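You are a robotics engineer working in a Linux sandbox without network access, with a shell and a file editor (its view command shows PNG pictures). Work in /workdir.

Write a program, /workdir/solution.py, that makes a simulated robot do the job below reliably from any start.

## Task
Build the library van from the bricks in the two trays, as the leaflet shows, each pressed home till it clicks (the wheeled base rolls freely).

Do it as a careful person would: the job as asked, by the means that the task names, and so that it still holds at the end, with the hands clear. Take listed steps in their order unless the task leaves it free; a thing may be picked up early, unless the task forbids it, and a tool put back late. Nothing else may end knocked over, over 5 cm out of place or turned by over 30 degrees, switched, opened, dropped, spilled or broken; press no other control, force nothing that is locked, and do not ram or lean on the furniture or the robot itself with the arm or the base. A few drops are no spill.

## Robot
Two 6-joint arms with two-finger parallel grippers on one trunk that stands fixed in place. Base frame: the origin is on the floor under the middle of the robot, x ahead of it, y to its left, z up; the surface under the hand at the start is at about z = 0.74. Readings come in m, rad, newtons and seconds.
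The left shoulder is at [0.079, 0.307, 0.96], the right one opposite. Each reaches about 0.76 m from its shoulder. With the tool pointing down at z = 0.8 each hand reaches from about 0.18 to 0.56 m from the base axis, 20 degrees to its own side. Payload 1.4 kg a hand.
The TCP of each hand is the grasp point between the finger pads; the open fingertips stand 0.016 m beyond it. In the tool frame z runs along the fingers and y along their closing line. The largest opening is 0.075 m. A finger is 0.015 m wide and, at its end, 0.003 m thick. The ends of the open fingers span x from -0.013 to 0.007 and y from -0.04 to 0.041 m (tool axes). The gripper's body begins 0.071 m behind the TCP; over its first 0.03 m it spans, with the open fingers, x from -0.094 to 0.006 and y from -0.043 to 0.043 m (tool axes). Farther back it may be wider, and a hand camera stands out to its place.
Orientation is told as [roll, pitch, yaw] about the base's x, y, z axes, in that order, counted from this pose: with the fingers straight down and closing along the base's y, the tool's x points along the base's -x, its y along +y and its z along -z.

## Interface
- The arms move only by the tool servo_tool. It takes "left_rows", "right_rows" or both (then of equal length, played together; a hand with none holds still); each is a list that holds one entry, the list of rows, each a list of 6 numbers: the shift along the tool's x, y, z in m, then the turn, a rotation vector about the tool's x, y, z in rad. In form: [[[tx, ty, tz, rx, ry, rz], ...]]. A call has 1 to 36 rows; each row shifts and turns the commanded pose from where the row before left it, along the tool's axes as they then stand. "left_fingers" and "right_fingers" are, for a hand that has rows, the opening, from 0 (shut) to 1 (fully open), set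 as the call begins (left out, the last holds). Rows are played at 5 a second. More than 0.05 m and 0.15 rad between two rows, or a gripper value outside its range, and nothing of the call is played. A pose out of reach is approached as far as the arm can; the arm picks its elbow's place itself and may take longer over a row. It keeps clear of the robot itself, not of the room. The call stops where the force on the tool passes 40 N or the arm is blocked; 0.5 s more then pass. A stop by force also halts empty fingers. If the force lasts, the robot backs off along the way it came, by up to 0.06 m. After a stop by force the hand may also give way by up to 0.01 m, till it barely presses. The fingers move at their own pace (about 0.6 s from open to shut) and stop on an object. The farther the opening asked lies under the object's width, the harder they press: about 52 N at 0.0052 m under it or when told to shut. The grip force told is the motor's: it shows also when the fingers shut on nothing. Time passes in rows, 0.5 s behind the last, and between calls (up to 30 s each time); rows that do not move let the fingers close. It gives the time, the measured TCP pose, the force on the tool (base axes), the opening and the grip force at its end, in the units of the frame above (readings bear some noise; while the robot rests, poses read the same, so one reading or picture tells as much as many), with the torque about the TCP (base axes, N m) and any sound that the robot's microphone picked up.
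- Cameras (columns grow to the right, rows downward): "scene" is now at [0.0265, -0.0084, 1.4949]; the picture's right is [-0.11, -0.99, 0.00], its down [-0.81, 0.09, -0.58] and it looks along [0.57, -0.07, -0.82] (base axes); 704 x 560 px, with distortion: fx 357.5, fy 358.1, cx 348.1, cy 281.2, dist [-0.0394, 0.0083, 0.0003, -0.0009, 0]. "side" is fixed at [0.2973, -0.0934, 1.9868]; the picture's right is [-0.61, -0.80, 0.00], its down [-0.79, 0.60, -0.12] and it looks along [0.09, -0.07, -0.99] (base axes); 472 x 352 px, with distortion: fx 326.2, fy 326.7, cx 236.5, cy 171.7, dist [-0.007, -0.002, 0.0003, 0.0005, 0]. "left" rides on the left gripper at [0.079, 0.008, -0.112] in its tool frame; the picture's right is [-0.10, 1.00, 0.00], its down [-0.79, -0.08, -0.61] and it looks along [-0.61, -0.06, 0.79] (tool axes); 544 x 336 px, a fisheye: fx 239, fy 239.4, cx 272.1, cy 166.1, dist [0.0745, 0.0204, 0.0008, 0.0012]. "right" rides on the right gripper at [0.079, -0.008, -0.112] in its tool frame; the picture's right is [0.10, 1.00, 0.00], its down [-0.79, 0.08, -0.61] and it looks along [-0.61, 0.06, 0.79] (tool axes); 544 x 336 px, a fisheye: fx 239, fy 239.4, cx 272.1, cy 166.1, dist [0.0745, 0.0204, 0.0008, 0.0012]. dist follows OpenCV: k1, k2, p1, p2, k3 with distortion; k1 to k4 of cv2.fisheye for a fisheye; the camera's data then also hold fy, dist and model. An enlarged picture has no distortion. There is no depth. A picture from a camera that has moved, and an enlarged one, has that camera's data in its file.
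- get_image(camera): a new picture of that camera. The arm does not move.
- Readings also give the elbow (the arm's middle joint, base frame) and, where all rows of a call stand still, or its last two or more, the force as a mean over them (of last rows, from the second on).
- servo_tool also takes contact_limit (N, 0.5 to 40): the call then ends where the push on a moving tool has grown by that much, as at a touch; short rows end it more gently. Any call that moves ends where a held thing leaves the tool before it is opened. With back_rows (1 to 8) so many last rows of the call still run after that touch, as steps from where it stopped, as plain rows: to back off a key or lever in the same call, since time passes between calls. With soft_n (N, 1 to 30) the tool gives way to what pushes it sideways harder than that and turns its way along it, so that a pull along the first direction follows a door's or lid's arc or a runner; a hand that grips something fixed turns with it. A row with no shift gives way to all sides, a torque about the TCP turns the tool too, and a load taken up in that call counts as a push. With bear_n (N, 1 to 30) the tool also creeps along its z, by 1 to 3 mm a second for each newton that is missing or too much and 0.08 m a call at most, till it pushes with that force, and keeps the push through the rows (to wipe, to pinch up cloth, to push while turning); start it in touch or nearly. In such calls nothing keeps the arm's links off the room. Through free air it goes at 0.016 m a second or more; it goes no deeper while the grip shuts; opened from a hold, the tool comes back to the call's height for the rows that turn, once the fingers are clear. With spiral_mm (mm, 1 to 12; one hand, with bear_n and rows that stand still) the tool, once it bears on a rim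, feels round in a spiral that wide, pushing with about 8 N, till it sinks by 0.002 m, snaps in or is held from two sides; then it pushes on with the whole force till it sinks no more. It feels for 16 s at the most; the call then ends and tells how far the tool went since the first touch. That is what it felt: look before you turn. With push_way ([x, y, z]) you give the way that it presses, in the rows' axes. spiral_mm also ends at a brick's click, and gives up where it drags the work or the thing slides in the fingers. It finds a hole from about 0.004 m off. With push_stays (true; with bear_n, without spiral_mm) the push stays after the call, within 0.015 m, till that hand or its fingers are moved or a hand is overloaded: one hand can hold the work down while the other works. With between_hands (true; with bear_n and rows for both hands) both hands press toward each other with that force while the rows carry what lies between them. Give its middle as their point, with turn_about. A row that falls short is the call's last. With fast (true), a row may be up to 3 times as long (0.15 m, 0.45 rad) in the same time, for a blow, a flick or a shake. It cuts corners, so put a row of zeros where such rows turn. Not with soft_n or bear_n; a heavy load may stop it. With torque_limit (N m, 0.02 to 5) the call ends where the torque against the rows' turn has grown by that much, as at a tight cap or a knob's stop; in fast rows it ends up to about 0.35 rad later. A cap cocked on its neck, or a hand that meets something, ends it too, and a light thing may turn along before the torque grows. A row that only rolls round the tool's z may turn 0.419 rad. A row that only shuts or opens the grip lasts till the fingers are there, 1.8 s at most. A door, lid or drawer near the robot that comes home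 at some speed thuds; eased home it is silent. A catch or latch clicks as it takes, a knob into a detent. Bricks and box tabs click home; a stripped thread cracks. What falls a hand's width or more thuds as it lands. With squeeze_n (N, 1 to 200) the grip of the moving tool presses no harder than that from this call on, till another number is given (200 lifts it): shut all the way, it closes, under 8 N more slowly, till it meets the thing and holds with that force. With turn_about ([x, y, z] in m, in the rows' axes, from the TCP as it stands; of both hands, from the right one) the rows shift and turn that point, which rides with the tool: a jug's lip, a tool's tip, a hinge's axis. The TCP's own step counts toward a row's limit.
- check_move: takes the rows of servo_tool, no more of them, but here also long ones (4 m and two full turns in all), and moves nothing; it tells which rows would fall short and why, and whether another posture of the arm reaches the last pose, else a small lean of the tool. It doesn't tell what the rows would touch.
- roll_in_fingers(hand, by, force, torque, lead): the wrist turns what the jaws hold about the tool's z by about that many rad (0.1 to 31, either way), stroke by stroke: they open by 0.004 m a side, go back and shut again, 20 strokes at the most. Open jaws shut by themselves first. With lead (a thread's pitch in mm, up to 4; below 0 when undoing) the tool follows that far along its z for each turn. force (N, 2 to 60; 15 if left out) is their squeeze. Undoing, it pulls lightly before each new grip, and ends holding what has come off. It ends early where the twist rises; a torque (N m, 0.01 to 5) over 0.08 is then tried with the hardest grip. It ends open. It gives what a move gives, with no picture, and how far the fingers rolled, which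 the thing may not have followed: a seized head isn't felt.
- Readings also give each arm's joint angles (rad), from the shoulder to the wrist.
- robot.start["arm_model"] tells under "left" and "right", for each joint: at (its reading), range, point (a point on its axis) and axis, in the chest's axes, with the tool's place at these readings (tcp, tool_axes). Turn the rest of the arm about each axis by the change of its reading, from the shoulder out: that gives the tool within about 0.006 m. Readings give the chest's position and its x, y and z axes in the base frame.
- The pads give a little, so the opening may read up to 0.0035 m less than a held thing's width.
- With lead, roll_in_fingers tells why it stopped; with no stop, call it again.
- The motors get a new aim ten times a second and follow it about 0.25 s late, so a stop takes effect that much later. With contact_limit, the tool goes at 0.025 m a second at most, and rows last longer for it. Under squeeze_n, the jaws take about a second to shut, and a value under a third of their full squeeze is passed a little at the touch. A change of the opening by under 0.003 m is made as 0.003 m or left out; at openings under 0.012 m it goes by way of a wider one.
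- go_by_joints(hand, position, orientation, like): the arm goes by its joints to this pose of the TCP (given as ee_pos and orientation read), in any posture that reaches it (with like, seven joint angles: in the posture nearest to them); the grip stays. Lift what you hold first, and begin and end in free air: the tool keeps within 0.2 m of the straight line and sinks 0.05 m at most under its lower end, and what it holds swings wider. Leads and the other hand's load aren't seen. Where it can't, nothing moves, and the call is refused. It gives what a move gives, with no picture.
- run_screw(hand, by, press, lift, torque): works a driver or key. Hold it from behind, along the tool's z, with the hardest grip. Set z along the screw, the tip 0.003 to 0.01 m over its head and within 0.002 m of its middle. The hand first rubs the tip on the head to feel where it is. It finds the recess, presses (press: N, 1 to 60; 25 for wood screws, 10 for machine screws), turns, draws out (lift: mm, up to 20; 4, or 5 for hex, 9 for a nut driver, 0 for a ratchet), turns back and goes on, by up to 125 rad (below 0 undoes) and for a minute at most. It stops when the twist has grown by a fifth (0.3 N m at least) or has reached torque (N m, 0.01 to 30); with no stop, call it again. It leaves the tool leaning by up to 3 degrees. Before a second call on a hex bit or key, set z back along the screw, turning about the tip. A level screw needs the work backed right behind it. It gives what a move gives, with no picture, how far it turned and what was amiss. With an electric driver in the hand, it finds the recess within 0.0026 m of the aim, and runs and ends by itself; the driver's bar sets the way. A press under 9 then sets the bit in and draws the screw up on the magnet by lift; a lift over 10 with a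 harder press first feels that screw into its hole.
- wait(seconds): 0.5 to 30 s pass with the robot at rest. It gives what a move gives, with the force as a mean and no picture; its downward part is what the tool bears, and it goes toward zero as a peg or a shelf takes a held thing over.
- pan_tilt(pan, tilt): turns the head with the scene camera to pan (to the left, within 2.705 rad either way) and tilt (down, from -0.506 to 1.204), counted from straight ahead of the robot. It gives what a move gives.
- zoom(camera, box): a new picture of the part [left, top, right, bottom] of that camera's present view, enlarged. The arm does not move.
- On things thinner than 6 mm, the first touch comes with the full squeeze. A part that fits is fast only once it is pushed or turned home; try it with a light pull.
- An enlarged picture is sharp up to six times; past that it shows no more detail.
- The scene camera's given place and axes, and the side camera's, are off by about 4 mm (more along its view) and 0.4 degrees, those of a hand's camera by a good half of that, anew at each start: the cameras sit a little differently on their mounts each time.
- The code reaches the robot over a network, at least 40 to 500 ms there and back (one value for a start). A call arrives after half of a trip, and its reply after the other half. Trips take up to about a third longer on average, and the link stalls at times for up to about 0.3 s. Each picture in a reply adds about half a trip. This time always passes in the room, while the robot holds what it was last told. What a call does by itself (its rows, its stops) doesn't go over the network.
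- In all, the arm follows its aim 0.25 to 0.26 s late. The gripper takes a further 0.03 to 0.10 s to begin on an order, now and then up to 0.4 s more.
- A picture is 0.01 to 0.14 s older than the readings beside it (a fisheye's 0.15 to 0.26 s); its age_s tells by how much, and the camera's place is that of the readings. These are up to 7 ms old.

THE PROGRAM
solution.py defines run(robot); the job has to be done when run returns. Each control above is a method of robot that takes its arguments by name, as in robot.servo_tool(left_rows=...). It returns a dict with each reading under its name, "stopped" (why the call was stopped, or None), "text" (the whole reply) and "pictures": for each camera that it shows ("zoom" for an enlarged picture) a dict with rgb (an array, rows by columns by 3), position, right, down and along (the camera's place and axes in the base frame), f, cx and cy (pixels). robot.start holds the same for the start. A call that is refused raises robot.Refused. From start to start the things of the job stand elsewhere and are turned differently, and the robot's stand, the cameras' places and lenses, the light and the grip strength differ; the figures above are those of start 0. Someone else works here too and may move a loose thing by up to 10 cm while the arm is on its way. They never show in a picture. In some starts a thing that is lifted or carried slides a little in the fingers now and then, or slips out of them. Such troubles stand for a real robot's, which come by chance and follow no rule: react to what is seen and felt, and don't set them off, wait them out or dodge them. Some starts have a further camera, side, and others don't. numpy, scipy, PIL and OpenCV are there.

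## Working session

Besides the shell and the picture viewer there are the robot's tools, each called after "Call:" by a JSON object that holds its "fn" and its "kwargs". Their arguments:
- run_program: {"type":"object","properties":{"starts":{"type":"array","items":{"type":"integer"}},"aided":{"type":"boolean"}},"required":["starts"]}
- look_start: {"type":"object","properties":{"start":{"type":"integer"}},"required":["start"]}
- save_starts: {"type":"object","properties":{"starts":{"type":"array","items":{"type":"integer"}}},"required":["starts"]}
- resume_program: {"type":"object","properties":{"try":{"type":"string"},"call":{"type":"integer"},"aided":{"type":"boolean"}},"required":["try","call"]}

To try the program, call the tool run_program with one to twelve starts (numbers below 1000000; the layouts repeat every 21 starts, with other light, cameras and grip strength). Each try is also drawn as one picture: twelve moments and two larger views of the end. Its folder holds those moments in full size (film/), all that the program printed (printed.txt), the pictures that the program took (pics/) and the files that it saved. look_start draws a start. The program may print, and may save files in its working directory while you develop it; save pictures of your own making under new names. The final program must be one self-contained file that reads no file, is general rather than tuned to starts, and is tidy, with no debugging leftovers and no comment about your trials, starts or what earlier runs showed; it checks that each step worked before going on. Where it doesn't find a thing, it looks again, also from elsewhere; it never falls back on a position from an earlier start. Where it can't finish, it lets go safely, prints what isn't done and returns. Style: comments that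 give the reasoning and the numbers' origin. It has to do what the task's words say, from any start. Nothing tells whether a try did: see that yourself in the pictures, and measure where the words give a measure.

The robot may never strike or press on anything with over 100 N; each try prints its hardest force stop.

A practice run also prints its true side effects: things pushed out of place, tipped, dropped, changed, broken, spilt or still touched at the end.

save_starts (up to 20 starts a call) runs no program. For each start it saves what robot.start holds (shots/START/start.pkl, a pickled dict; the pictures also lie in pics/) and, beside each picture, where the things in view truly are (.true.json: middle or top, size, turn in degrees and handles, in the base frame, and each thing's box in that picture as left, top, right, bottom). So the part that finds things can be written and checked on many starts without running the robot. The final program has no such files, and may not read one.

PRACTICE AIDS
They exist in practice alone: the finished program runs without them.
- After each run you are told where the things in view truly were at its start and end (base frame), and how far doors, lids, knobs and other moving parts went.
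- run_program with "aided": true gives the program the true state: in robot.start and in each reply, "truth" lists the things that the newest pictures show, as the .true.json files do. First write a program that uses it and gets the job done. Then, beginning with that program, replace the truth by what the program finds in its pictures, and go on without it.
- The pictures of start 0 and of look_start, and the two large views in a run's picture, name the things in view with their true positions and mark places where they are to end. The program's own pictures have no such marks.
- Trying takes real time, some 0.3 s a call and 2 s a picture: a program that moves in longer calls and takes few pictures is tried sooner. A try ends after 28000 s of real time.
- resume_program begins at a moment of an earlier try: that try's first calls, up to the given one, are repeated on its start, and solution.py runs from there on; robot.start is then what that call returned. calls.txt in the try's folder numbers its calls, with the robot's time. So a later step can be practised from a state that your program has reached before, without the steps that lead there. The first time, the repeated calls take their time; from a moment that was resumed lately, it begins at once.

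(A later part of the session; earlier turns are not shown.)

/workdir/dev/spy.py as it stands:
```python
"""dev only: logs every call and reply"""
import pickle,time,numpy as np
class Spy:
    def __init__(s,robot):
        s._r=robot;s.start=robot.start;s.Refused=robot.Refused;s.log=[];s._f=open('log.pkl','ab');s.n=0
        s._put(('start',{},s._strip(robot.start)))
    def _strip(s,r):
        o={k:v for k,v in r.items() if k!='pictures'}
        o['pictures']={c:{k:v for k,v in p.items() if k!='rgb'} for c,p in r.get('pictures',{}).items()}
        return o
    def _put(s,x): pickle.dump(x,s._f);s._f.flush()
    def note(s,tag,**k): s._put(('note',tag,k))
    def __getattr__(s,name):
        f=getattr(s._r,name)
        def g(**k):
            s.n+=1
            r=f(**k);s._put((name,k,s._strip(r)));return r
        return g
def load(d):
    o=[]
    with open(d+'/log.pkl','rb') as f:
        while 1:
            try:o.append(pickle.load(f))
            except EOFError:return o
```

```bash
cd /workdir && grep -E "ck |PICK|PUT|MOUNT|SEATED|MISSED|TROUBLE|STOPPED|SITE|SURVEY|will do" runs/022_start1/notes.txt | cut -c1-170
```

```text
0 ck real=0 cpu=0 mounted=0
12 SURVEY found=21 wanted=21
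14 SITE hand=right site=[390.0 -160.0 740.0 0.0 0.0 113.0] reach=0.358
14 PICK hand=right part=teal slope 2x4 cost=0 reach=0.33
26 PUT hand=right part=teal slope 2x4 at=[462.0 -315.0 746.0 0.0 0.0 90.0]
33 ck real=60 cpu=12 mounted=0
33 PICK hand=right part=white window 1x4 cost=0 reach=0.408
42 PUT hand=right part=white window 1x4 at=[492.0 -165.0 740.0 0.0 0.0 15.0]
48 ck real=85 cpu=13 mounted=0
48 PICK hand=right part=white window 1x4 cost=0 reach=0.453
60 PUT hand=right part=white window 1x4 at=[492.0 -165.0 740.0 0.0 0.0 15.0]
66 ck real=109 cpu=14 mounted=0
66 PICK hand=right part=white window 1x4 cost=0 reach=0.453
78 PUT hand=right part=white window 1x4 at=[492.0 -165.0 740.0 0.0 0.0 15.0]
84 ck real=133 cpu=15 mounted=0
84 PICK hand=right part=white window 1x4 cost=0 reach=0.453
97 PUT hand=right part=white window 1x4 at=[492.0 -165.0 740.0 0.0 0.0 15.0]
103 ck real=161 cpu=16 mounted=0
103 PICK hand=right part=white window 1x4 cost=0 reach=0.452
114 PUT hand=right part=white window 1x4 at=[492.0 -165.0 740.0 0.0 0.0 15.0]
120 ck real=189 cpu=17 mounted=0
120 PICK hand=right part=white window 1x4 cost=0 reach=0.451
128 PUT hand=right part=white window 1x4 at=[492.0 -165.0 740.0 0.0 0.0 15.0]
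134 ck real=209 cpu=19 mounted=0
134 PICK hand=right part=white window 1x4 cost=0 reach=0.45
144 PUT hand=right part=white window 1x4 at=[492.0 -165.0 740.0 0.0 0.0 15.0]
150 ck real=232 cpu=20 mounted=0
150 PICK hand=right part=white window 1x4 cost=0 reach=0.451
164 PUT hand=right part=white window 1x4 at=[492.0 -165.0 740.0 0.0 0.0 15.0]
170 ck real=256 cpu=21 mounted=0
170 PICK hand=right part=white window 1x4 cost=0 reach=0.451
182 PUT hand=right part=white window 1x4 at=[492.0 -165.0 740.0 0.0 0.0 15.0]
188 ck real=281 cpu=23 mounted=0
188 PICK hand=right part=white window 1x4 cost=0 reach=0.452
202 PUT hand=right part=white window 1x4 at=[492.0 -165.0 740.0 0.0 0.0 15.0]
208 ck real=308 cpu=24 mounted=0
208 PICK hand=right part=white window 1x4 cost=0 reach=0.454
216 PUT hand=right part=white window 1x4 at=[492.0 -165.0 740.0 0.0 0.0 15.0]
222 ck real=328 cpu=26 mounted=0
222 PICK hand=right part=white window 1x4 cost=0 reach=0.454
240 PUT hand=right part=white window 1x4 at=[492.0 -165.0 740.0 0.0 0.0 15.0]
246 ck real=359 cpu=28 mounted=0
246 PICK hand=right part=white window 1x4 cost=0 reach=0.452
256 PUT hand=right part=white window 1x4 at=[492.0 -165.0 740.0 0.0 0.0 15.0]
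262 ck real=381 cpu=29 mounted=0
262 PICK hand=right part=white window 1x4 cost=0 reach=0.453
274 PUT hand=right part=white window 1x4 at=[492.0 -165.0 740.0 0.0 0.0 15.0]
280 ck real=406 cpu=30 mounted=0
280 PICK hand=right part=white window 1x4 cost=0 reach=0.453
290 PUT hand=right part=white window 1x4 at=[492.0 -165.0 740.0 0.0 0.0 15.0]
296 ck real=426 cpu=32 mounted=0
296 PICK hand=right part=white window 1x4 cost=0 reach=0.452
306 PUT hand=right part=white window 1x4 at=[492.0 -165.0 740.0 0.0 0.0 15.0]
312 ck real=447 cpu=33 mounted=0
312 PICK hand=right part=white window 1x4 cost=0 reach=0.452
322 PUT hand=right part=white window 1x4 at=[492.0 -165.0 740.0 0.0 0.0 15.0]
328 ck real=470 cpu=34 mounted=0
328 PICK hand=right part=white window 1x4 cost=0 reach=0.452
340 PUT hand=right part=white window 1x4 at=[492.0 -165.0 740.0 0.0 0.0 15.0]
346 ck real=494 cpu=36 mounted=0
346 PICK hand=right part=white window 1x4 cost=0 reach=0.453
360 PUT hand=right part=white window 1x4 at=[492.0 -165.0 740.0 0.0 0.0 15.0]
366 ck real=520 cpu=37 mounted=0
366 PICK hand=right part=white window 1x4 cost=0 reach=0.453
376 PUT hand=right part=white window 1x4 at=[492.0 -165.0 740.0 0.0 0.0 15.0]
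382 ck real=543 cpu=39 mounted=0
382 PICK hand=right part=white window 1x4 cost=0 reach=0.454
396 PUT hand=right part=white window 1x4 at=[492.0 -165.0 740.0 0.0 0.0 15.0]
402 ck real=571 cpu=40 mounted=0
402 PICK hand=right part=white window 1x4 cost=0 reach=0.453
412 PUT hand=right part=white window 1x4 at=[492.0 -165.0 740.0 0.0 0.0 15.0]
418 ck real=594 cpu=42 mounted=0
418 PICK hand=right part=white window 1x4 cost=0 reach=0.453
426 PUT hand=right part=white window 1x4 at=[492.0 -165.0 740.0 0.0 0.0 15.0]
432 ck real=611 cpu=43 mounted=0
432 PICK hand=right part=white window 1x4 cost=0 reach=0.453
442 PUT hand=right part=white window 1x4 at=[492.0 -165.0 740.0 0.0 0.0 15.0]
448 ck real=630 cpu=44 mounted=0
448 PICK hand=right part=white window 1x4 cost=0 reach=0.453
458 PUT hand=right part=white window 1x4 at=[492.0 -165.0 740.0 0.0 0.0 15.0]
464 ck real=652 cpu=46 mounted=0
464 PICK hand=right part=white window 1x4 cost=0 reach=0.452
476 PUT hand=right part=white window 1x4 at=[492.0 -165.0 740.0 0.0 0.0 15.0]
482 ck real=677 cpu=47 mounted=0
482 PICK hand=right part=white window 1x4 cost=0 reach=0.453
492 PUT hand=right part=white window 1x4 at=[492.0 -165.0 740.0 0.0 0.0 15.0]
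498 ck real=699 cpu=48 mounted=0
498 PICK hand=right part=white window 1x4 cost=0 reach=0.452
508 PUT hand=right part=white window 1x4 at=[492.0 -165.0 740.0 0.0 0.0 15.0]
514 ck real=720 cpu=50 mounted=0
514 PICK hand=right part=white window 1x4 cost=0 reach=0.454
524 PUT hand=right part=white window 1x4 at=[492.0 -165.0 740.0 0.0 0.0 15.0]
530 ck real=742 cpu=51 mounted=0
530 PICK hand=right part=white window 1x4 cost=0 reach=0.454
542 PUT hand=right part=white window 1x4 at=[492.0 -165.0 740.0 0.0 0.0 15.0]
548 ck real=767 cpu=52 mounted=0
548 PICK hand=right part=white window 1x4 cost=0 reach=0.454
558 PUT hand=right part=white window 1x4 at=[492.0 -165.0 740.0 0.0 0.0 15.0]
564 ck real=788 cpu=54 mounted=0
564 PICK hand=right part=white window 1x4 cost=0 reach=0.453
574 PUT hand=right part=white window 1x4 at=[492.0 -165.0 740.0 0.0 0.0 15.0]
580 ck real=806 cpu=55 mounted=0
580 PICK hand=right part=white window 1x4 cost=0 reach=0.453
588 PUT hand=right part=white window 1x4 at=[492.0 -165.0 740.0 0.0 0.0 15.0]
594 ck real=824 cpu=56 mounted=0
594 PICK hand=right part=white window 1x4 cost=0 reach=0.453
604 PUT hand=right part=white window 1x4 at=[492.0 -165.0 740.0 0.0 0.0 15.0]
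610 ck real=845 cpu=58 mounted=0
610 PICK hand=right part=black base cost=0 reach=0.497
612 locate hand=right part=black base score=0.463 miss=[0.0 -4.0 -0.7 -0.4 -0.2 -2.5]
614 locate hand=right part=black base score=0.474 miss=[4.5 -1.1 -0.9 0.4 -0.1 0.4]
616 locate hand=right part=black base score=0.462 miss=[-0.5 0.3 -0.0 0.0 0.0 -0.0]
620 PUT hand=right part=black base at=[390.0 -160.0 740.0 0.0 0.0 -67.0]
627 locate hand=right part=black base score=0.387 miss=[0.9 -0.4 0.7 0.1 -0.2 0.1]
627 ck real=876 cpu=59 mounted=0
627 PICK hand=right part=teal brick 2x4 cost=0.15 reach=0.433
630 locate hand=right part=teal brick 2x4 score=0.6 miss=[-0.3 -1.9 0.7 0.3 0.5 -1.1]
632 locate hand=right part=teal brick 2x4 score=0.0169 miss=[-4.0 -4.4 -3.8 0.2 -0.4 -1.4]
632 TROUBLE what=the teal brick 2x4 is not where it was
632 ck real=885 cpu=60 mounted=0
644 SURVEY found=21 wanted=21
644 PICK hand=right part=teal brick 2x4 cost=0.15 reach=0.48
646 locate hand=right part=teal brick 2x4 score=0.581 miss=[-2.6 1.6 0.1 0.0 0.4 -1.6]
648 locate hand=right part=teal brick 2x4 score=0.549 miss=[3.9 -2.8 -0.8 0.0 0.0 0.3]
650 locate hand=right part=teal brick 2x4 score=0.536 miss=[-0.9 0.7 0.1 -0.0 -0.1 -0.2]
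654   will do room=3.41 upright=0.115
654 MOUNT slot=teal brick 2x4 at (-2, 1)
657 locate hand=right part=black base score=0.441 miss=[-0.7 -3.0 -0.2 0.1 -0.4 -1.7]
696 SEATED seen=[-0.5 -0.1 -0.4 0.2 0.2 0.0] spot=[-0.0565 -0.062] view=[1 -0.00142]
699 locate hand=right part=black base score=0.458 miss=[0.8 -0.1 1.0 0.1 -0.1 0.4]
699 ck real=1005 cpu=76 mounted=1
699 PICK hand=right part=teal brick 2x4 cost=1.17 reach=0.614
701 locate hand=right part=teal brick 2x4 score=0.565 miss=[3.7 3.3 1.5 0.5 -0.6 -0.7]
703 locate hand=right part=teal brick 2x4 score=0.487 miss=[0.5 -2.2 0.6 0.1 -0.1 -0.1]
705 locate hand=right part=teal brick 2x4 score=0.487 miss=[0.1 0.2 -0.2 0.1 0.0 -0.0]
709 PUT hand=right part=teal brick 2x4 at=[462.0 -390.0 746.0 0.0 0.0 -15.0]
715 locate hand=right part=teal brick 2x4 score=0.572 miss=[-0.8 -1.2 -1.1 0.0 0.0 -0.2]
715 ck real=1029 cpu=77 mounted=1
715 PICK hand=right part=teal brick 2x4 cost=0.15 reach=0.415
717 locate hand=right part=teal brick 2x4 score=0.625 miss=[-6.1 -0.8 0.5 -0.3 -0.1 -0.1]
719 locate hand=right part=teal brick 2x4 score=0.597 miss=[0.7 3.5 0.1 0.3 -0.1 0.3]
721 locate hand=right part=teal brick 2x4 score=0.607 miss=[-0.5 -0.8 -0.2 -0.0 0.1 -0.1]
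725   will do room=5.22 upright=0.581
725 MOUNT slot=teal brick 2x4 at (-2, -1)
728 locate hand=right part=black base score=0.412 miss=[-0.4 1.7 -0.1 0.1 -0.0 1.0]
759 SEATED seen=[-0.1 0.0 0.2 0.6 0.1 0.0] spot=[-0.134 -0.0273] view=[0.00241 1]
762 locate hand=right part=black base score=0.435 miss=[-1.1 -0.4 0.6 -0.2 0.4 -0.1]
762 ck real=1117 cpu=82 mounted=2
762 PICK hand=right part=teal brick 2x4 cost=1.17 reach=0.638
764 locate hand=right part=teal brick 2x4 score=0.551 miss=[0.6 -0.5 0.0 -0.3 -0.0 -0.2]
766 locate hand=right part=teal brick 2x4 score=0.531 miss=[4.5 -0.0 -0.2 0.0 0.1 0.3]
768 locate hand=right part=teal brick 2x4 score=0.523 miss=[-0.3 0.3 -0.5 0.1 0.0 0.0]
772 PUT hand=right part=teal brick 2x4 at=[462.0 -390.0 746.0 0.0 0.0 135.0]
778 locate hand=right part=teal brick 2x4 score=0.486 miss=[-0.5 -1.1 0.4 -0.2 -0.1 0.3]
778 ck real=1145 cpu=83 mounted=2
778 PICK hand=right part=teal brick 2x4 cost=0.15 reach=0.411
780 locate hand=right part=teal brick 2x4 score=0.634 miss=[-0.7 4.0 -0.3 0.1 -0.0 -0.5]
782 locate hand=right part=teal brick 2x4 score=0.613 miss=[1.0 -2.4 0.4 -0.2 0.0 0.2]
784 locate hand=right part=teal brick 2x4 score=0.619 miss=[-0.1 0.1 0.3 0.1 0.1 0.0]
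788   will do room=4.91 upright=0.176
788 MOUNT slot=teal brick 2x4 at (1, 0)
791 locate hand=right part=black base score=0.47 miss=[-1.2 -0.6 1.1 -0.2 0.3 0.1]
820 SEATED seen=[0.2 -0.5 -0.1 0.3 -0.1 -0.1] spot=[0.181 -0.0563] view=[0.00325 1]
823 locate hand=right part=black base score=0.423 miss=[0.0 0.0 0.1 -0.1 0.1 -0.0]
823 ck real=1227 cpu=88 mounted=3
823 PICK hand=right part=teal slope 2x4 cost=0.15 reach=0.4
835   will do room=4.11 upright=0.49
835 MOUNT slot=teal slope 2x4 at (3, 0)
838 locate hand=right part=black base score=0.434 miss=[-1.7 -1.4 1.7 -0.4 0.1 -0.1]
859 SEATED seen=[0.1 -0.0 1.0 0.5 1.0 -0.1] spot=[0.166 -0.147] view=[-1 0.000775]
862 locate hand=right part=black base score=0.419 miss=[-0.9 -0.8 0.4 -0.4 -0.9 0.2]
862 ck real=1297 cpu=92 mounted=4
```

```bash
cd /workdir && ls && wc -l src/*.py && cat dev/go.py && cat dev/lib.py
```

```text
dev
pics
runs
shots
solution.py
src
start0
   100 src/10_math.py
   251 src/20_shapes.py
    33 src/25_gripper.py
   190 src/30_vision.py
   341 src/35_survey.py
   200 src/40_arm.py
   127 src/45_hand.py
   108 src/50_plan.py
   188 src/60_work.py
   186 src/70_fetch.py
   232 src/80_mount.py
    75 src/90_run.py
  2031 total
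import sys
# usage: go.py stop_after [try call start]
stop=sys.argv[1]
body="Job(robot)" if len(sys.argv)<3 else f"restore(robot,'/workdir/runs/{sys.argv[2]}/ck/{int(sys.argv[3]):04d}.pkl',{sys.argv[2].split('start')[1]})"
open('/workdir/solution.py','w').write(f'''import os;os.environ["OMP_NUM_THREADS"]=os.environ["OPENBLAS_NUM_THREADS"]="1"
import sys; sys.path.insert(0,'/workdir/dev')
from lib import *
from spy import Spy
def run(robot):
    cv2.setNumThreads(1)
    robot=Spy(robot);SPY[0]=robot;STOP_AFTER[0]={stop}
    try: {body}.work()
    except Enough: pass
''')
import glob as _g
for _f in sorted(_g.glob('/workdir/src/*.py')): exec(compile(open(_f).read(),_f,'exec'))
np.set_printoptions(precision=3,suppress=True,linewidth=170)
import os as _os
_N=[0];SPY=[None];VERBOSE=[True]
def _ts(T):
    t=twist_of(T);return '['+' '.join('%.1f'%v for v in np.r_[t[:3]*1e3,t[3:]/DEG])+']'
def note(tag,picture=None,shapes=(),screens=None,keep=None,**k):
    n=SPY[0].n if SPY[0] else 0
    if keep is not None:
        with open('keep.pkl','ab') as o: _pk.dump(dict(n=n,tag=tag,keep=keep,k=k,camera=picture.camera,frames=[f for _,f in shapes]),o)
    def f(v):
        if isinstance(v,np.ndarray): return _ts(v) if v.shape==(4,4) else '['+' '.join('%.3g'%x for x in v.ravel())+']'
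        return '%.3g'%v if isinstance(v,float) else str(v)
    with open('notes.txt','a') as o: print(n,tag,*[f'{a}={f(v)}' for a,v in k.items()],file=o)
    if picture is not None:
        _os.makedirs('fits',exist_ok=True);im=picture.rgb[:,:,::-1].copy()
        for i,(shape,frame) in enumerate(shapes):
            e=visible_edges(picture,shape,frame,screens[i] if isinstance(screens,list) else screens)
            for u in picture.project(apply(frame,e[:,:3]))[0]:
                if abs(u).max()<5000: cv2.circle(im,(int(u[0]*16),int(u[1]*16)),12,[(0,0,255),(255,0,255),(255,100,0)][i%3],-1,cv2.LINE_AA,4)
        for c,w in(((255,255,255),3),((0,0,0),1)): cv2.putText(im,f'{n} {tag}',(4,16),0,.55,c,w,cv2.LINE_AA)
        _N[0]+=1;cv2.imwrite(f'fits/{n:04d}.jpg',im,[cv2.IMWRITE_JPEG_QUALITY,80])
import pickle as _pk,time as _time
STOP_AFTER=[99];T0=_time.time()
class Enough(Exception): pass
_SLOTS=[s for st in LEAFLET for s in st]
def checkpoint(job):
    n=SPY[0].n;_os.makedirs('ck',exist_ok=True)
    idx=lambda p: None if p is None else job.parts.index(p)
    S=dict(hands=[{k:v for k,v in h.__dict__.items() if k not in('robot','held')} for h in job.hands],held=[idx(h.held) for h in job.hands],
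        parts=job.parts,van=idx(job.van),furniture=job.furniture,mounted=[_SLOTS.index(s) for s in job.mounted],site=job.site,builder=job.builder and job.hands.index(job.builder),n=n,
        rest={k:v for k,v in job.__dict__.items() if k not in('robot','hands','parts','van','furniture','mounted','site','builder')})
    _pk.dump(S,open(f'ck/{n:04d}.pkl','wb'));note('ck',real=int(_time.time()-T0),cpu=int(_time.process_time()),mounted=len(job.mounted))
    if len(job.mounted)>=STOP_AFTER[0]: raise Enough()
def restore(robot,path,start):
    S=_pk.load(open(path,'rb'));robot.start=_pk.load(open(f'/workdir/shots/{start%21}/start.pkl','rb'))
    job=Job(robot);job.parts=S['parts'];job.van=job.parts[S['van']];job.furniture=S['furniture'];job.mounted=[_SLOTS[i] for i in S['mounted']];job.site=S['site']
    for h,d,i in zip(job.hands,S['hands'],S['held']): h.__dict__.update(d);h.held=None if i is None else job.parts[i]
    for p in job.parts: p.shape=SHAPES[p.kind]
    for s in job.mounted: job.van.shape=job.van.shape.joined(SHAPES[s.kind],s.frame)
    job.builder=None if S['builder'] is None else job.hands[S['builder']];job.__dict__.update(S['rest']);robot.n=S['n']
    return job
```

```bash
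cd /workdir && cat src/10_math.py src/20_shapes.py src/25_gripper.py
```

```text
import copy
import functools
import itertools
import math

import cv2
import numpy as np
from scipy.spatial import ConvexHull
from scipy.spatial.transform import Rotation

MM = 0.001
DEG = math.pi / 180


# ---------------------------------------------------------------------------
# Poses (4 x 4 matrices)
# ---------------------------------------------------------------------------

def turn(vector):
    """Rotation matrix of a rotation vector."""
    return cv2.Rodrigues(np.asarray(vector, float))[0]


def turns(axis, angles):
    """Rotation matrices about one unit axis, for any array of angles."""
    cross, angles = np.cross(np.eye(3), axis), np.asarray(angles)[..., None, None]
    return np.eye(3) + np.sin(angles) * cross + (1 - np.cos(angles)) * (cross @ cross)


def turn_vector(matrix):
    return Rotation.from_matrix(matrix).as_rotvec()


def pose(rotation=np.eye(3), position=(0, 0, 0)):
    result = np.eye(4)
    result[:3, :3] = rotation
    result[:3, 3] = position
    return result


def shift(x=0.0, y=0.0, z=0.0):
    return pose(position=(x, y, z))


def spin(x=0.0, y=0.0, z=0.0):
    return pose(turn((x, y, z)))


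def flat(x, y, z, yaw):
    """Pose of something that stands level."""
    return pose(turn((0, 0, yaw)), (x, y, z))


def turned(frame, yaw):
    """The pose turned about the upright through its origin."""
    return pose(turn((0, 0, yaw)) @ frame[:3, :3], frame[:3, 3])


def inverse(frame):
    return pose(frame[:3, :3].T, -frame[:3, :3].T @ frame[:3, 3])


def apply(frame, points):
    return np.asarray(points) @ frame[:3, :3].T + frame[:3, 3]


def twist_of(frame):
    """Shift and rotation vector of a pose, as six numbers."""
    return np.r_[frame[:3, 3], turn_vector(frame[:3, :3])]


def pose_of(twist):
    return pose(turn(twist[3:]), twist[:3])


def yaw_of(frame):
    return math.atan2(frame[1, 0], frame[0, 0])


def upright_axis(frame):
    return np.abs(frame[2, :3]).argmax()


def wrap(angle):
    return (angle + math.pi) % (2 * math.pi) - math.pi


def unit(vector):
    return np.asarray(vector) / (np.linalg.norm(vector) + 1e-12)


def turn_onto(vector, goal):
    """The least rotation that takes one unit vector to the other."""
    return turn(unit(np.cross(vector, goal)) * math.acos(min(1.0, np.dot(vector, goal))))


def axes_pose(axes, position):
    """Pose from three rounded axes."""
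    return pose(Rotation.from_matrix(np.array(axes, float).T).as_matrix(), position)


# ---------------------------------------------------------------------------
# Models of the parts. Their measures come from fitting them to close-ups.
# A part's frame lies in the middle of its underside, x along its longer side
# (on a sloped brick: down the slope).
# ---------------------------------------------------------------------------

PITCH = 16 * MM
BRICK_HEIGHT = 19.2 * MM
PLATE_HEIGHT = 6.4 * MM
SIDE_GAP = 0.2 * MM                 # each side stands this far inside the grid
STUD_RADIUS, STUD_BORE, STUD_HEIGHT = 4.65 * MM, 2.9 * MM, 4.35 * MM
TOE_HEIGHT = 6.6 * MM               # of a sloped brick's low end
WINDOW_POST, WINDOW_BAR = 4.8 * MM, 6 * MM
ROUND_RADIUS = 7.8 * MM
DECK_TOP, DECK_BOTTOM = 32.2 * MM, 22.6 * MM
KEEL = np.array([60, 29.5, 15.5]) * MM      # the block under the deck: half length, half width, underside
AXLE, AXLE_HEIGHT = 48.8 * MM, 14.2 * MM
WHEEL_RADIUS, HUB_RADIUS, WHEEL_FACES = 14.15 * MM, 7.7 * MM, (33 * MM, 46.2 * MM)


def half_spaces(corners):
    """Rows (n, d) of the planes n.p + d <= 0 that bound the corners' hull."""
    planes = ConvexHull(corners).equations
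    return planes[np.unique(planes.round(5) + 0.0, axis=0, return_index=True)[1]]


def box_corners(low, high):
    return np.array(list(itertools.product(*zip(low, high))), float)


def face_points(corners, spacing):
    """Points all over a four-cornered face."""
    a, b, c, d = corners
    across = int(max(np.linalg.norm(b - a), np.linalg.norm(c - d)) / spacing) + 2
    along = int(max(np.linalg.norm(d - a), np.linalg.norm(c - b)) / spacing) + 2
    return np.linspace(np.linspace(a, b, across), np.linspace(d, c, across), along).reshape(-1, 3)


def box_points(corners, spacing):
    faces = ((0, 1, 3, 2), (4, 5, 7, 6), (0, 1, 5, 4), (2, 3, 7, 6), (0, 2, 6, 4), (1, 3, 7, 5))
    return np.vstack([face_points(corners[list(face)], spacing) for face in faces])


class Solids:
    """Convex bodies, for hiding and collision tests."""

    def __init__(self, hulls=()):
        self.hulls = [np.asarray(hull) for hull in hulls]
        planes = [half_spaces(hull) for hull in self.hulls]
        count = max([len(p) for p in planes], default=1)
        self.planes = np.array([np.resize(p, (count, 4)) for p in planes]).reshape(-1, count, 4)

    def moved(self, frame):
        other = Solids()
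        other.hulls = [apply(frame, hull) for hull in self.hulls]
        other.planes = self.planes @ inverse(frame)
        return other

    def __add__(self, more):
        both = Solids()
        both.hulls = self.hulls + more.hulls
        count = max(self.planes.shape[1], more.planes.shape[1])
        both.planes = np.concatenate([p[:, np.arange(count) % p.shape[1]]
                                      for p in (self.planes, more.planes)])
        return both

    def distance(self, points):
        """A lower bound of each point's distance from the bodies; negative inside."""
        if not self.hulls:
            return np.full(len(points), np.inf)
        return (self.planes[..., :3] @ points.T + self.planes[..., 3:]).max(1).min(0)

    def hide(self, points, eye, grow=-0.15 * MM):
        """Which points cannot be seen from the eye."""
        hidden = np.zeros(len(points), bool)
        for planes in self.planes:
            at_point = planes[:, :3] @ points.T + (planes[:, 3:] - grow)
            at_eye = (planes[:, :3] @ eye + planes[:, 3] - grow)[:, None]
            crossing = at_point / (at_point - at_eye + 1e-15)
            enter = np.where(at_point > 0, np.where(at_eye > 0, 2, crossing), 0).max(0)
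            leave = np.where(at_eye > 0, crossing, 1).min(0)
            hidden |= enter < leave
        return hidden


def line(start, end):
    """Points along an edge, each followed by the edge's direction; corners are left out."""
    start, end = np.array(start, float), np.array(end, float)
    length = np.linalg.norm(end - start)
    count = max(1, int(length / (2 * MM)))
    along = (np.arange(count)[:, None] + 0.75) / (count + 0.5)
    return np.hstack([start + along * (end - start), np.tile((end - start) / length, (count, 1))])


def ring(centre, radius, axis=2, count=16):
    """The same for a circle about one of the three axes."""
    angle = (np.arange(count) + 0.5) * 2 * math.pi / count
    first, second = np.eye(3)[(axis + 1) % 3], np.eye(3)[(axis + 2) % 3]
    cos, sin = np.cos(angle)[:, None], np.sin(angle)[:, None]
    return np.hstack([centre + radius * (cos * first + sin * second), cos * second - sin * first])


def prism(profile, low, high):
    """Corners and edges of an (x, z) outline drawn out along y."""
    ends = [[(x, y, z) for x, z in profile] for y in (low, high)]
    edges = [line(a, b) for a, b in zip(*ends)]
    edges += [line(end[i - 1], end[i]) for end in ends for i in range(len(end))]
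    return np.array(ends[0] + ends[1]), np.vstack(edges)


def rectangle(half, bottom, top):
    return [(-half, bottom), (half, bottom), (half, top), (-half, top)]


class Shape:
    """Something rigid: its bodies, their edges, and its cylinders (two ends and a radius)."""

    def __init__(self, hulls, edges, studs=(), barrels=()):
        self.bare_edges = np.vstack(edges)
        self.studs = np.array(studs, float).reshape(-1, 3)
        self.barrels = list(barrels)
        self.bodies = Solids(hulls)
        up = np.array([0, 0, STUD_HEIGHT])
        stud = np.vstack([ring(up, STUD_RADIUS), ring(up, STUD_BORE), ring(0 * up, STUD_RADIUS, count=12)])
        self.edges = np.vstack([self.bare_edges] + [stud + np.r_[at, 0, 0, 0] for at in self.studs])
        knob = Solids([np.vstack([ring(z, STUD_RADIUS, count=8)[:, :3] for z in (0 * up, up)])])
        self.solids = sum((knob.moved(pose(position=at)) for at in self.studs), self.bodies)
        self.corners = np.vstack(self.solids.hulls)
        self.low, self.high = self.corners.min(0), self.corners.max(0)
        self.middle = (self.low + self.high) / 2
        self.box = Solids([box_corners(self.low, self.high)])

    def joined(self, other, frame):
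        """This with the other set on it at that pose, less the studs and edges that get covered."""
        added = other.bodies.moved(frame)
        studs = np.vstack([self.studs[added.distance(self.studs + (0, 0, 2 * MM)) > 0], apply(frame, other.studs)])
        edges = [self.bare_edges[added.distance(self.bare_edges[:, :3]) > 0.45 * MM],
                 np.hstack([apply(frame, other.bare_edges[:, :3]), other.bare_edges[:, 3:] @ frame[:3, :3].T])]
        barrels = [(apply(frame, start), apply(frame, end), radius) for start, end, radius in other.barrels]
        return Shape(self.bodies.hulls + added.hulls, edges, studs, self.barrels + barrels)

    def seen_from(self, eye):
        """The edge points, with the cylinders' outlines, that show from there."""
        edges = [self.edges]
        for start, end, radius in self.barrels:
            side = np.cross(end - start, eye - start)
            side *= radius / (np.linalg.norm(side) + 1e-12)
            edges += [line(start + s, end + s) for s in (side, -side)]
        edges = np.vstack(edges)
        return edges[~self.solids.hide(edges[:, :3], eye)]


def stud_grid(columns, rows, height):
    return [((i - (columns - 1) / 2) * PITCH, (j - (rows - 1) / 2) * PITCH, height)
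            for i in range(columns) for j in range(rows)]


def half_width(studs):
    return studs * PITCH / 2 - SIDE_GAP


def make_brick(columns, rows, height):
    hull, edges = prism(rectangle(half_width(columns), 0, height), -half_width(rows), half_width(rows))
    return Shape([hull], [edges], stud_grid(columns, rows, height))


def make_slope(rows):
    half, height = half_width(2), BRICK_HEIGHT
    profile = [(-half, 0), (half, 0), (half, TOE_HEIGHT), (0, height), (-half, height)]
    hull, edges = prism(profile, -half_width(rows), half_width(rows))
    return Shape([hull], [edges], stud_grid(2, rows, height)[:rows])


def make_window(columns):
    half, depth, height = half_width(columns), half_width(1), 2 * BRICK_HEIGHT
    inner, sill, lintel = half - WINDOW_POST, WINDOW_BAR, height - WINDOW_BAR
    bars = [box_corners((a, -depth, c), (b, depth, d)) for a, b, c, d in (
        (-half, half, 0, sill), (-half, half, lintel, height),
        (-half, -inner, 0, height), (inner, half, 0, height))]
    edges = [prism(profile, -depth, depth)[1]
             for profile in (rectangle(half, 0, height), rectangle(inner, sill, lintel))]
    return Shape(bars, edges, stud_grid(columns, 1, height))


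def make_round():
    ends = np.array([(0, 0, 0), (0, 0, BRICK_HEIGHT)])
    hull = np.vstack([ring(end, ROUND_RADIUS, count=12)[:, :3] for end in ends])
    return Shape([hull], [ring(end, ROUND_RADIUS, count=24) for end in ends], ends[1:], [(*ends, ROUND_RADIUS)])


def make_base():
    deck, deck_edges = prism(rectangle(half_width(8), DECK_BOTTOM, DECK_TOP), -half_width(4), half_width(4))
    keel, keel_edges = prism(rectangle(KEEL[0], KEEL[2], DECK_BOTTOM), -KEEL[1], KEEL[1])
    hulls, edges, barrels = [deck, keel], [deck_edges, keel_edges[keel_edges[:, 2] < DECK_BOTTOM - MM]], []
    for x, side in itertools.product((-AXLE, AXLE), (-1, 1)):
        ends = np.array([(x, side * y, AXLE_HEIGHT) for y in WHEEL_FACES])
        hulls.append(np.vstack([ring(end, WHEEL_RADIUS, 1, 14)[:, :3] for end in ends]))
        edges += [ring(end, WHEEL_RADIUS, 1, 32) for end in ends] + [ring(ends[1], HUB_RADIUS, 1, 20)]
        barrels.append((*ends, WHEEL_RADIUS))
    return Shape(hulls, edges, stud_grid(8, 4, DECK_TOP), barrels)


SHAPES = {
    "base": make_base(),
    "brick 2x4": make_brick(4, 2, BRICK_HEIGHT),
    "brick 1x2": make_brick(2, 1, BRICK_HEIGHT),
    "plate 2x4": make_brick(4, 2, PLATE_HEIGHT),
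    "plate 3x4": make_brick(4, 3, PLATE_HEIGHT),
    "slope 2x4": make_slope(4),
    "slope 2x2": make_slope(2),
    "window 1x2": make_window(2),
    "window 1x4": make_window(4),
    "round 1x1": make_round(),
}


def symmetries(kind):
    """The turns about its upright axis that leave a part as it is."""
    step = 15 if kind == "round 1x1" else 360 if kind.startswith("slope") else 180
    return [spin(z=angle * DEG) for angle in range(0, 360, step)]


# ---------------------------------------------------------------------------
# The leaflet
# ---------------------------------------------------------------------------

class Slot:
    """A part's place on the base: in studs from its middle toward the front (u)
    and the left (v), in plates over the deck, and its yaw in degrees."""

    def __init__(self, colour, kind, u, v, level, yaw):
        self.colour, self.kind, self.u, self.v = colour, kind, u, v
        self.frame = flat(u * PITCH, v * PITCH, DECK_TOP + level * PLATE_HEIGHT, yaw * DEG)

    def __str__(self):
        return f"{self.colour} {self.kind} at ({self.u}, {self.v})"


# The steps as the leaflet on the table pictures them.
LEAFLET = [
    [Slot("teal", "brick 2x4", -2, v, 0, 0) for v in (-1, 1)],
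    [Slot("teal", "brick 2x4", 1, 0, 0, 90), Slot("teal", "slope 2x4", 3, 0, 0, 0)],
    [Slot(colour, "brick 1x2", i - 2.5, 0, 3, 90) for i, colour in enumerate(("red", "yellow", "blue"))],
    [Slot(colour, "brick 1x2", i - 2.5, 0, 6, 90) for i, colour in enumerate(("green", "purple", "orange"))],
    [Slot("white", "window 1x2", 1, v, 3, 0) for v in (-1.5, 1.5)],
    [Slot("white", "window 1x4", u, 0, 3, 90) for u in (-3.5, 2.5)],
    [Slot("teal", "plate 2x4", -2, v, 9, 0) for v in (-1, 1)] + [Slot("white", "plate 3x4", 1.5, 0, 9, 90)],
    [Slot("yellow", "slope 2x2", -3, 0, 10, 0), Slot("yellow", "slope 2x2", -1, 0, 10, 180),
     Slot("orange", "round 1x1", 1.5, -0.5, 10, 0)],
]

# ---------------------------------------------------------------------------
# The gripper, in the tool's axes
# ---------------------------------------------------------------------------

FULL_OPENING = 0.075
FINGERTIP = 16 * MM
# Sections of a finger in mm: distance behind its tip, thickness, and how far it
# reaches along -x. It ends at x = 6 on the camera's side. Measured with the
# other hand's camera.
FINGER = np.array([(0, 3, 7), (15, 5.5, 21), (28, 10, 33), (55, 26, 58), (87, 26, 88)]) * MM
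FINGER_FRONT = 6 * MM
HOUSING = [box_corners((-0.094, -0.052, -0.10), (0.008, 0.052, -0.071)),
           box_corners((-0.078, -0.034, -0.20), (-0.01, 0.034, -0.10)),
           box_corners((-0.01, -0.014, -0.128), (0.07, 0.014, -0.112)),     # the camera's stalk
           box_corners((0.066, -0.026, -0.138), (0.104, 0.026, -0.102))]    # the camera


def finger_sections(opening, side):
    """Four corners for each section: inner front, outer front, outer back, inner back."""
    return np.array([[(x, side * (opening / 2 + y), FINGERTIP - behind)
                      for x, y in ((FINGER_FRONT, 0), (FINGER_FRONT, thick), (-back, thick), (-back, 0))]
                     for behind, thick, back in FINGER])


def make_fingers(opening):
    hulls, edges = [], []
    for side in (-1, 1):
        sections = finger_sections(opening, side)
        hulls += [np.vstack(pair) for pair in zip(sections, sections[1:])]
        edges += [line(a[corner], b[corner]) for a, b in zip(sections[:2], sections[1:]) for corner in (1, 3)]
        edges += [line(sections[0, 0], sections[0, corner]) for corner in (1, 3)]
    return Shape(hulls, edges)
```

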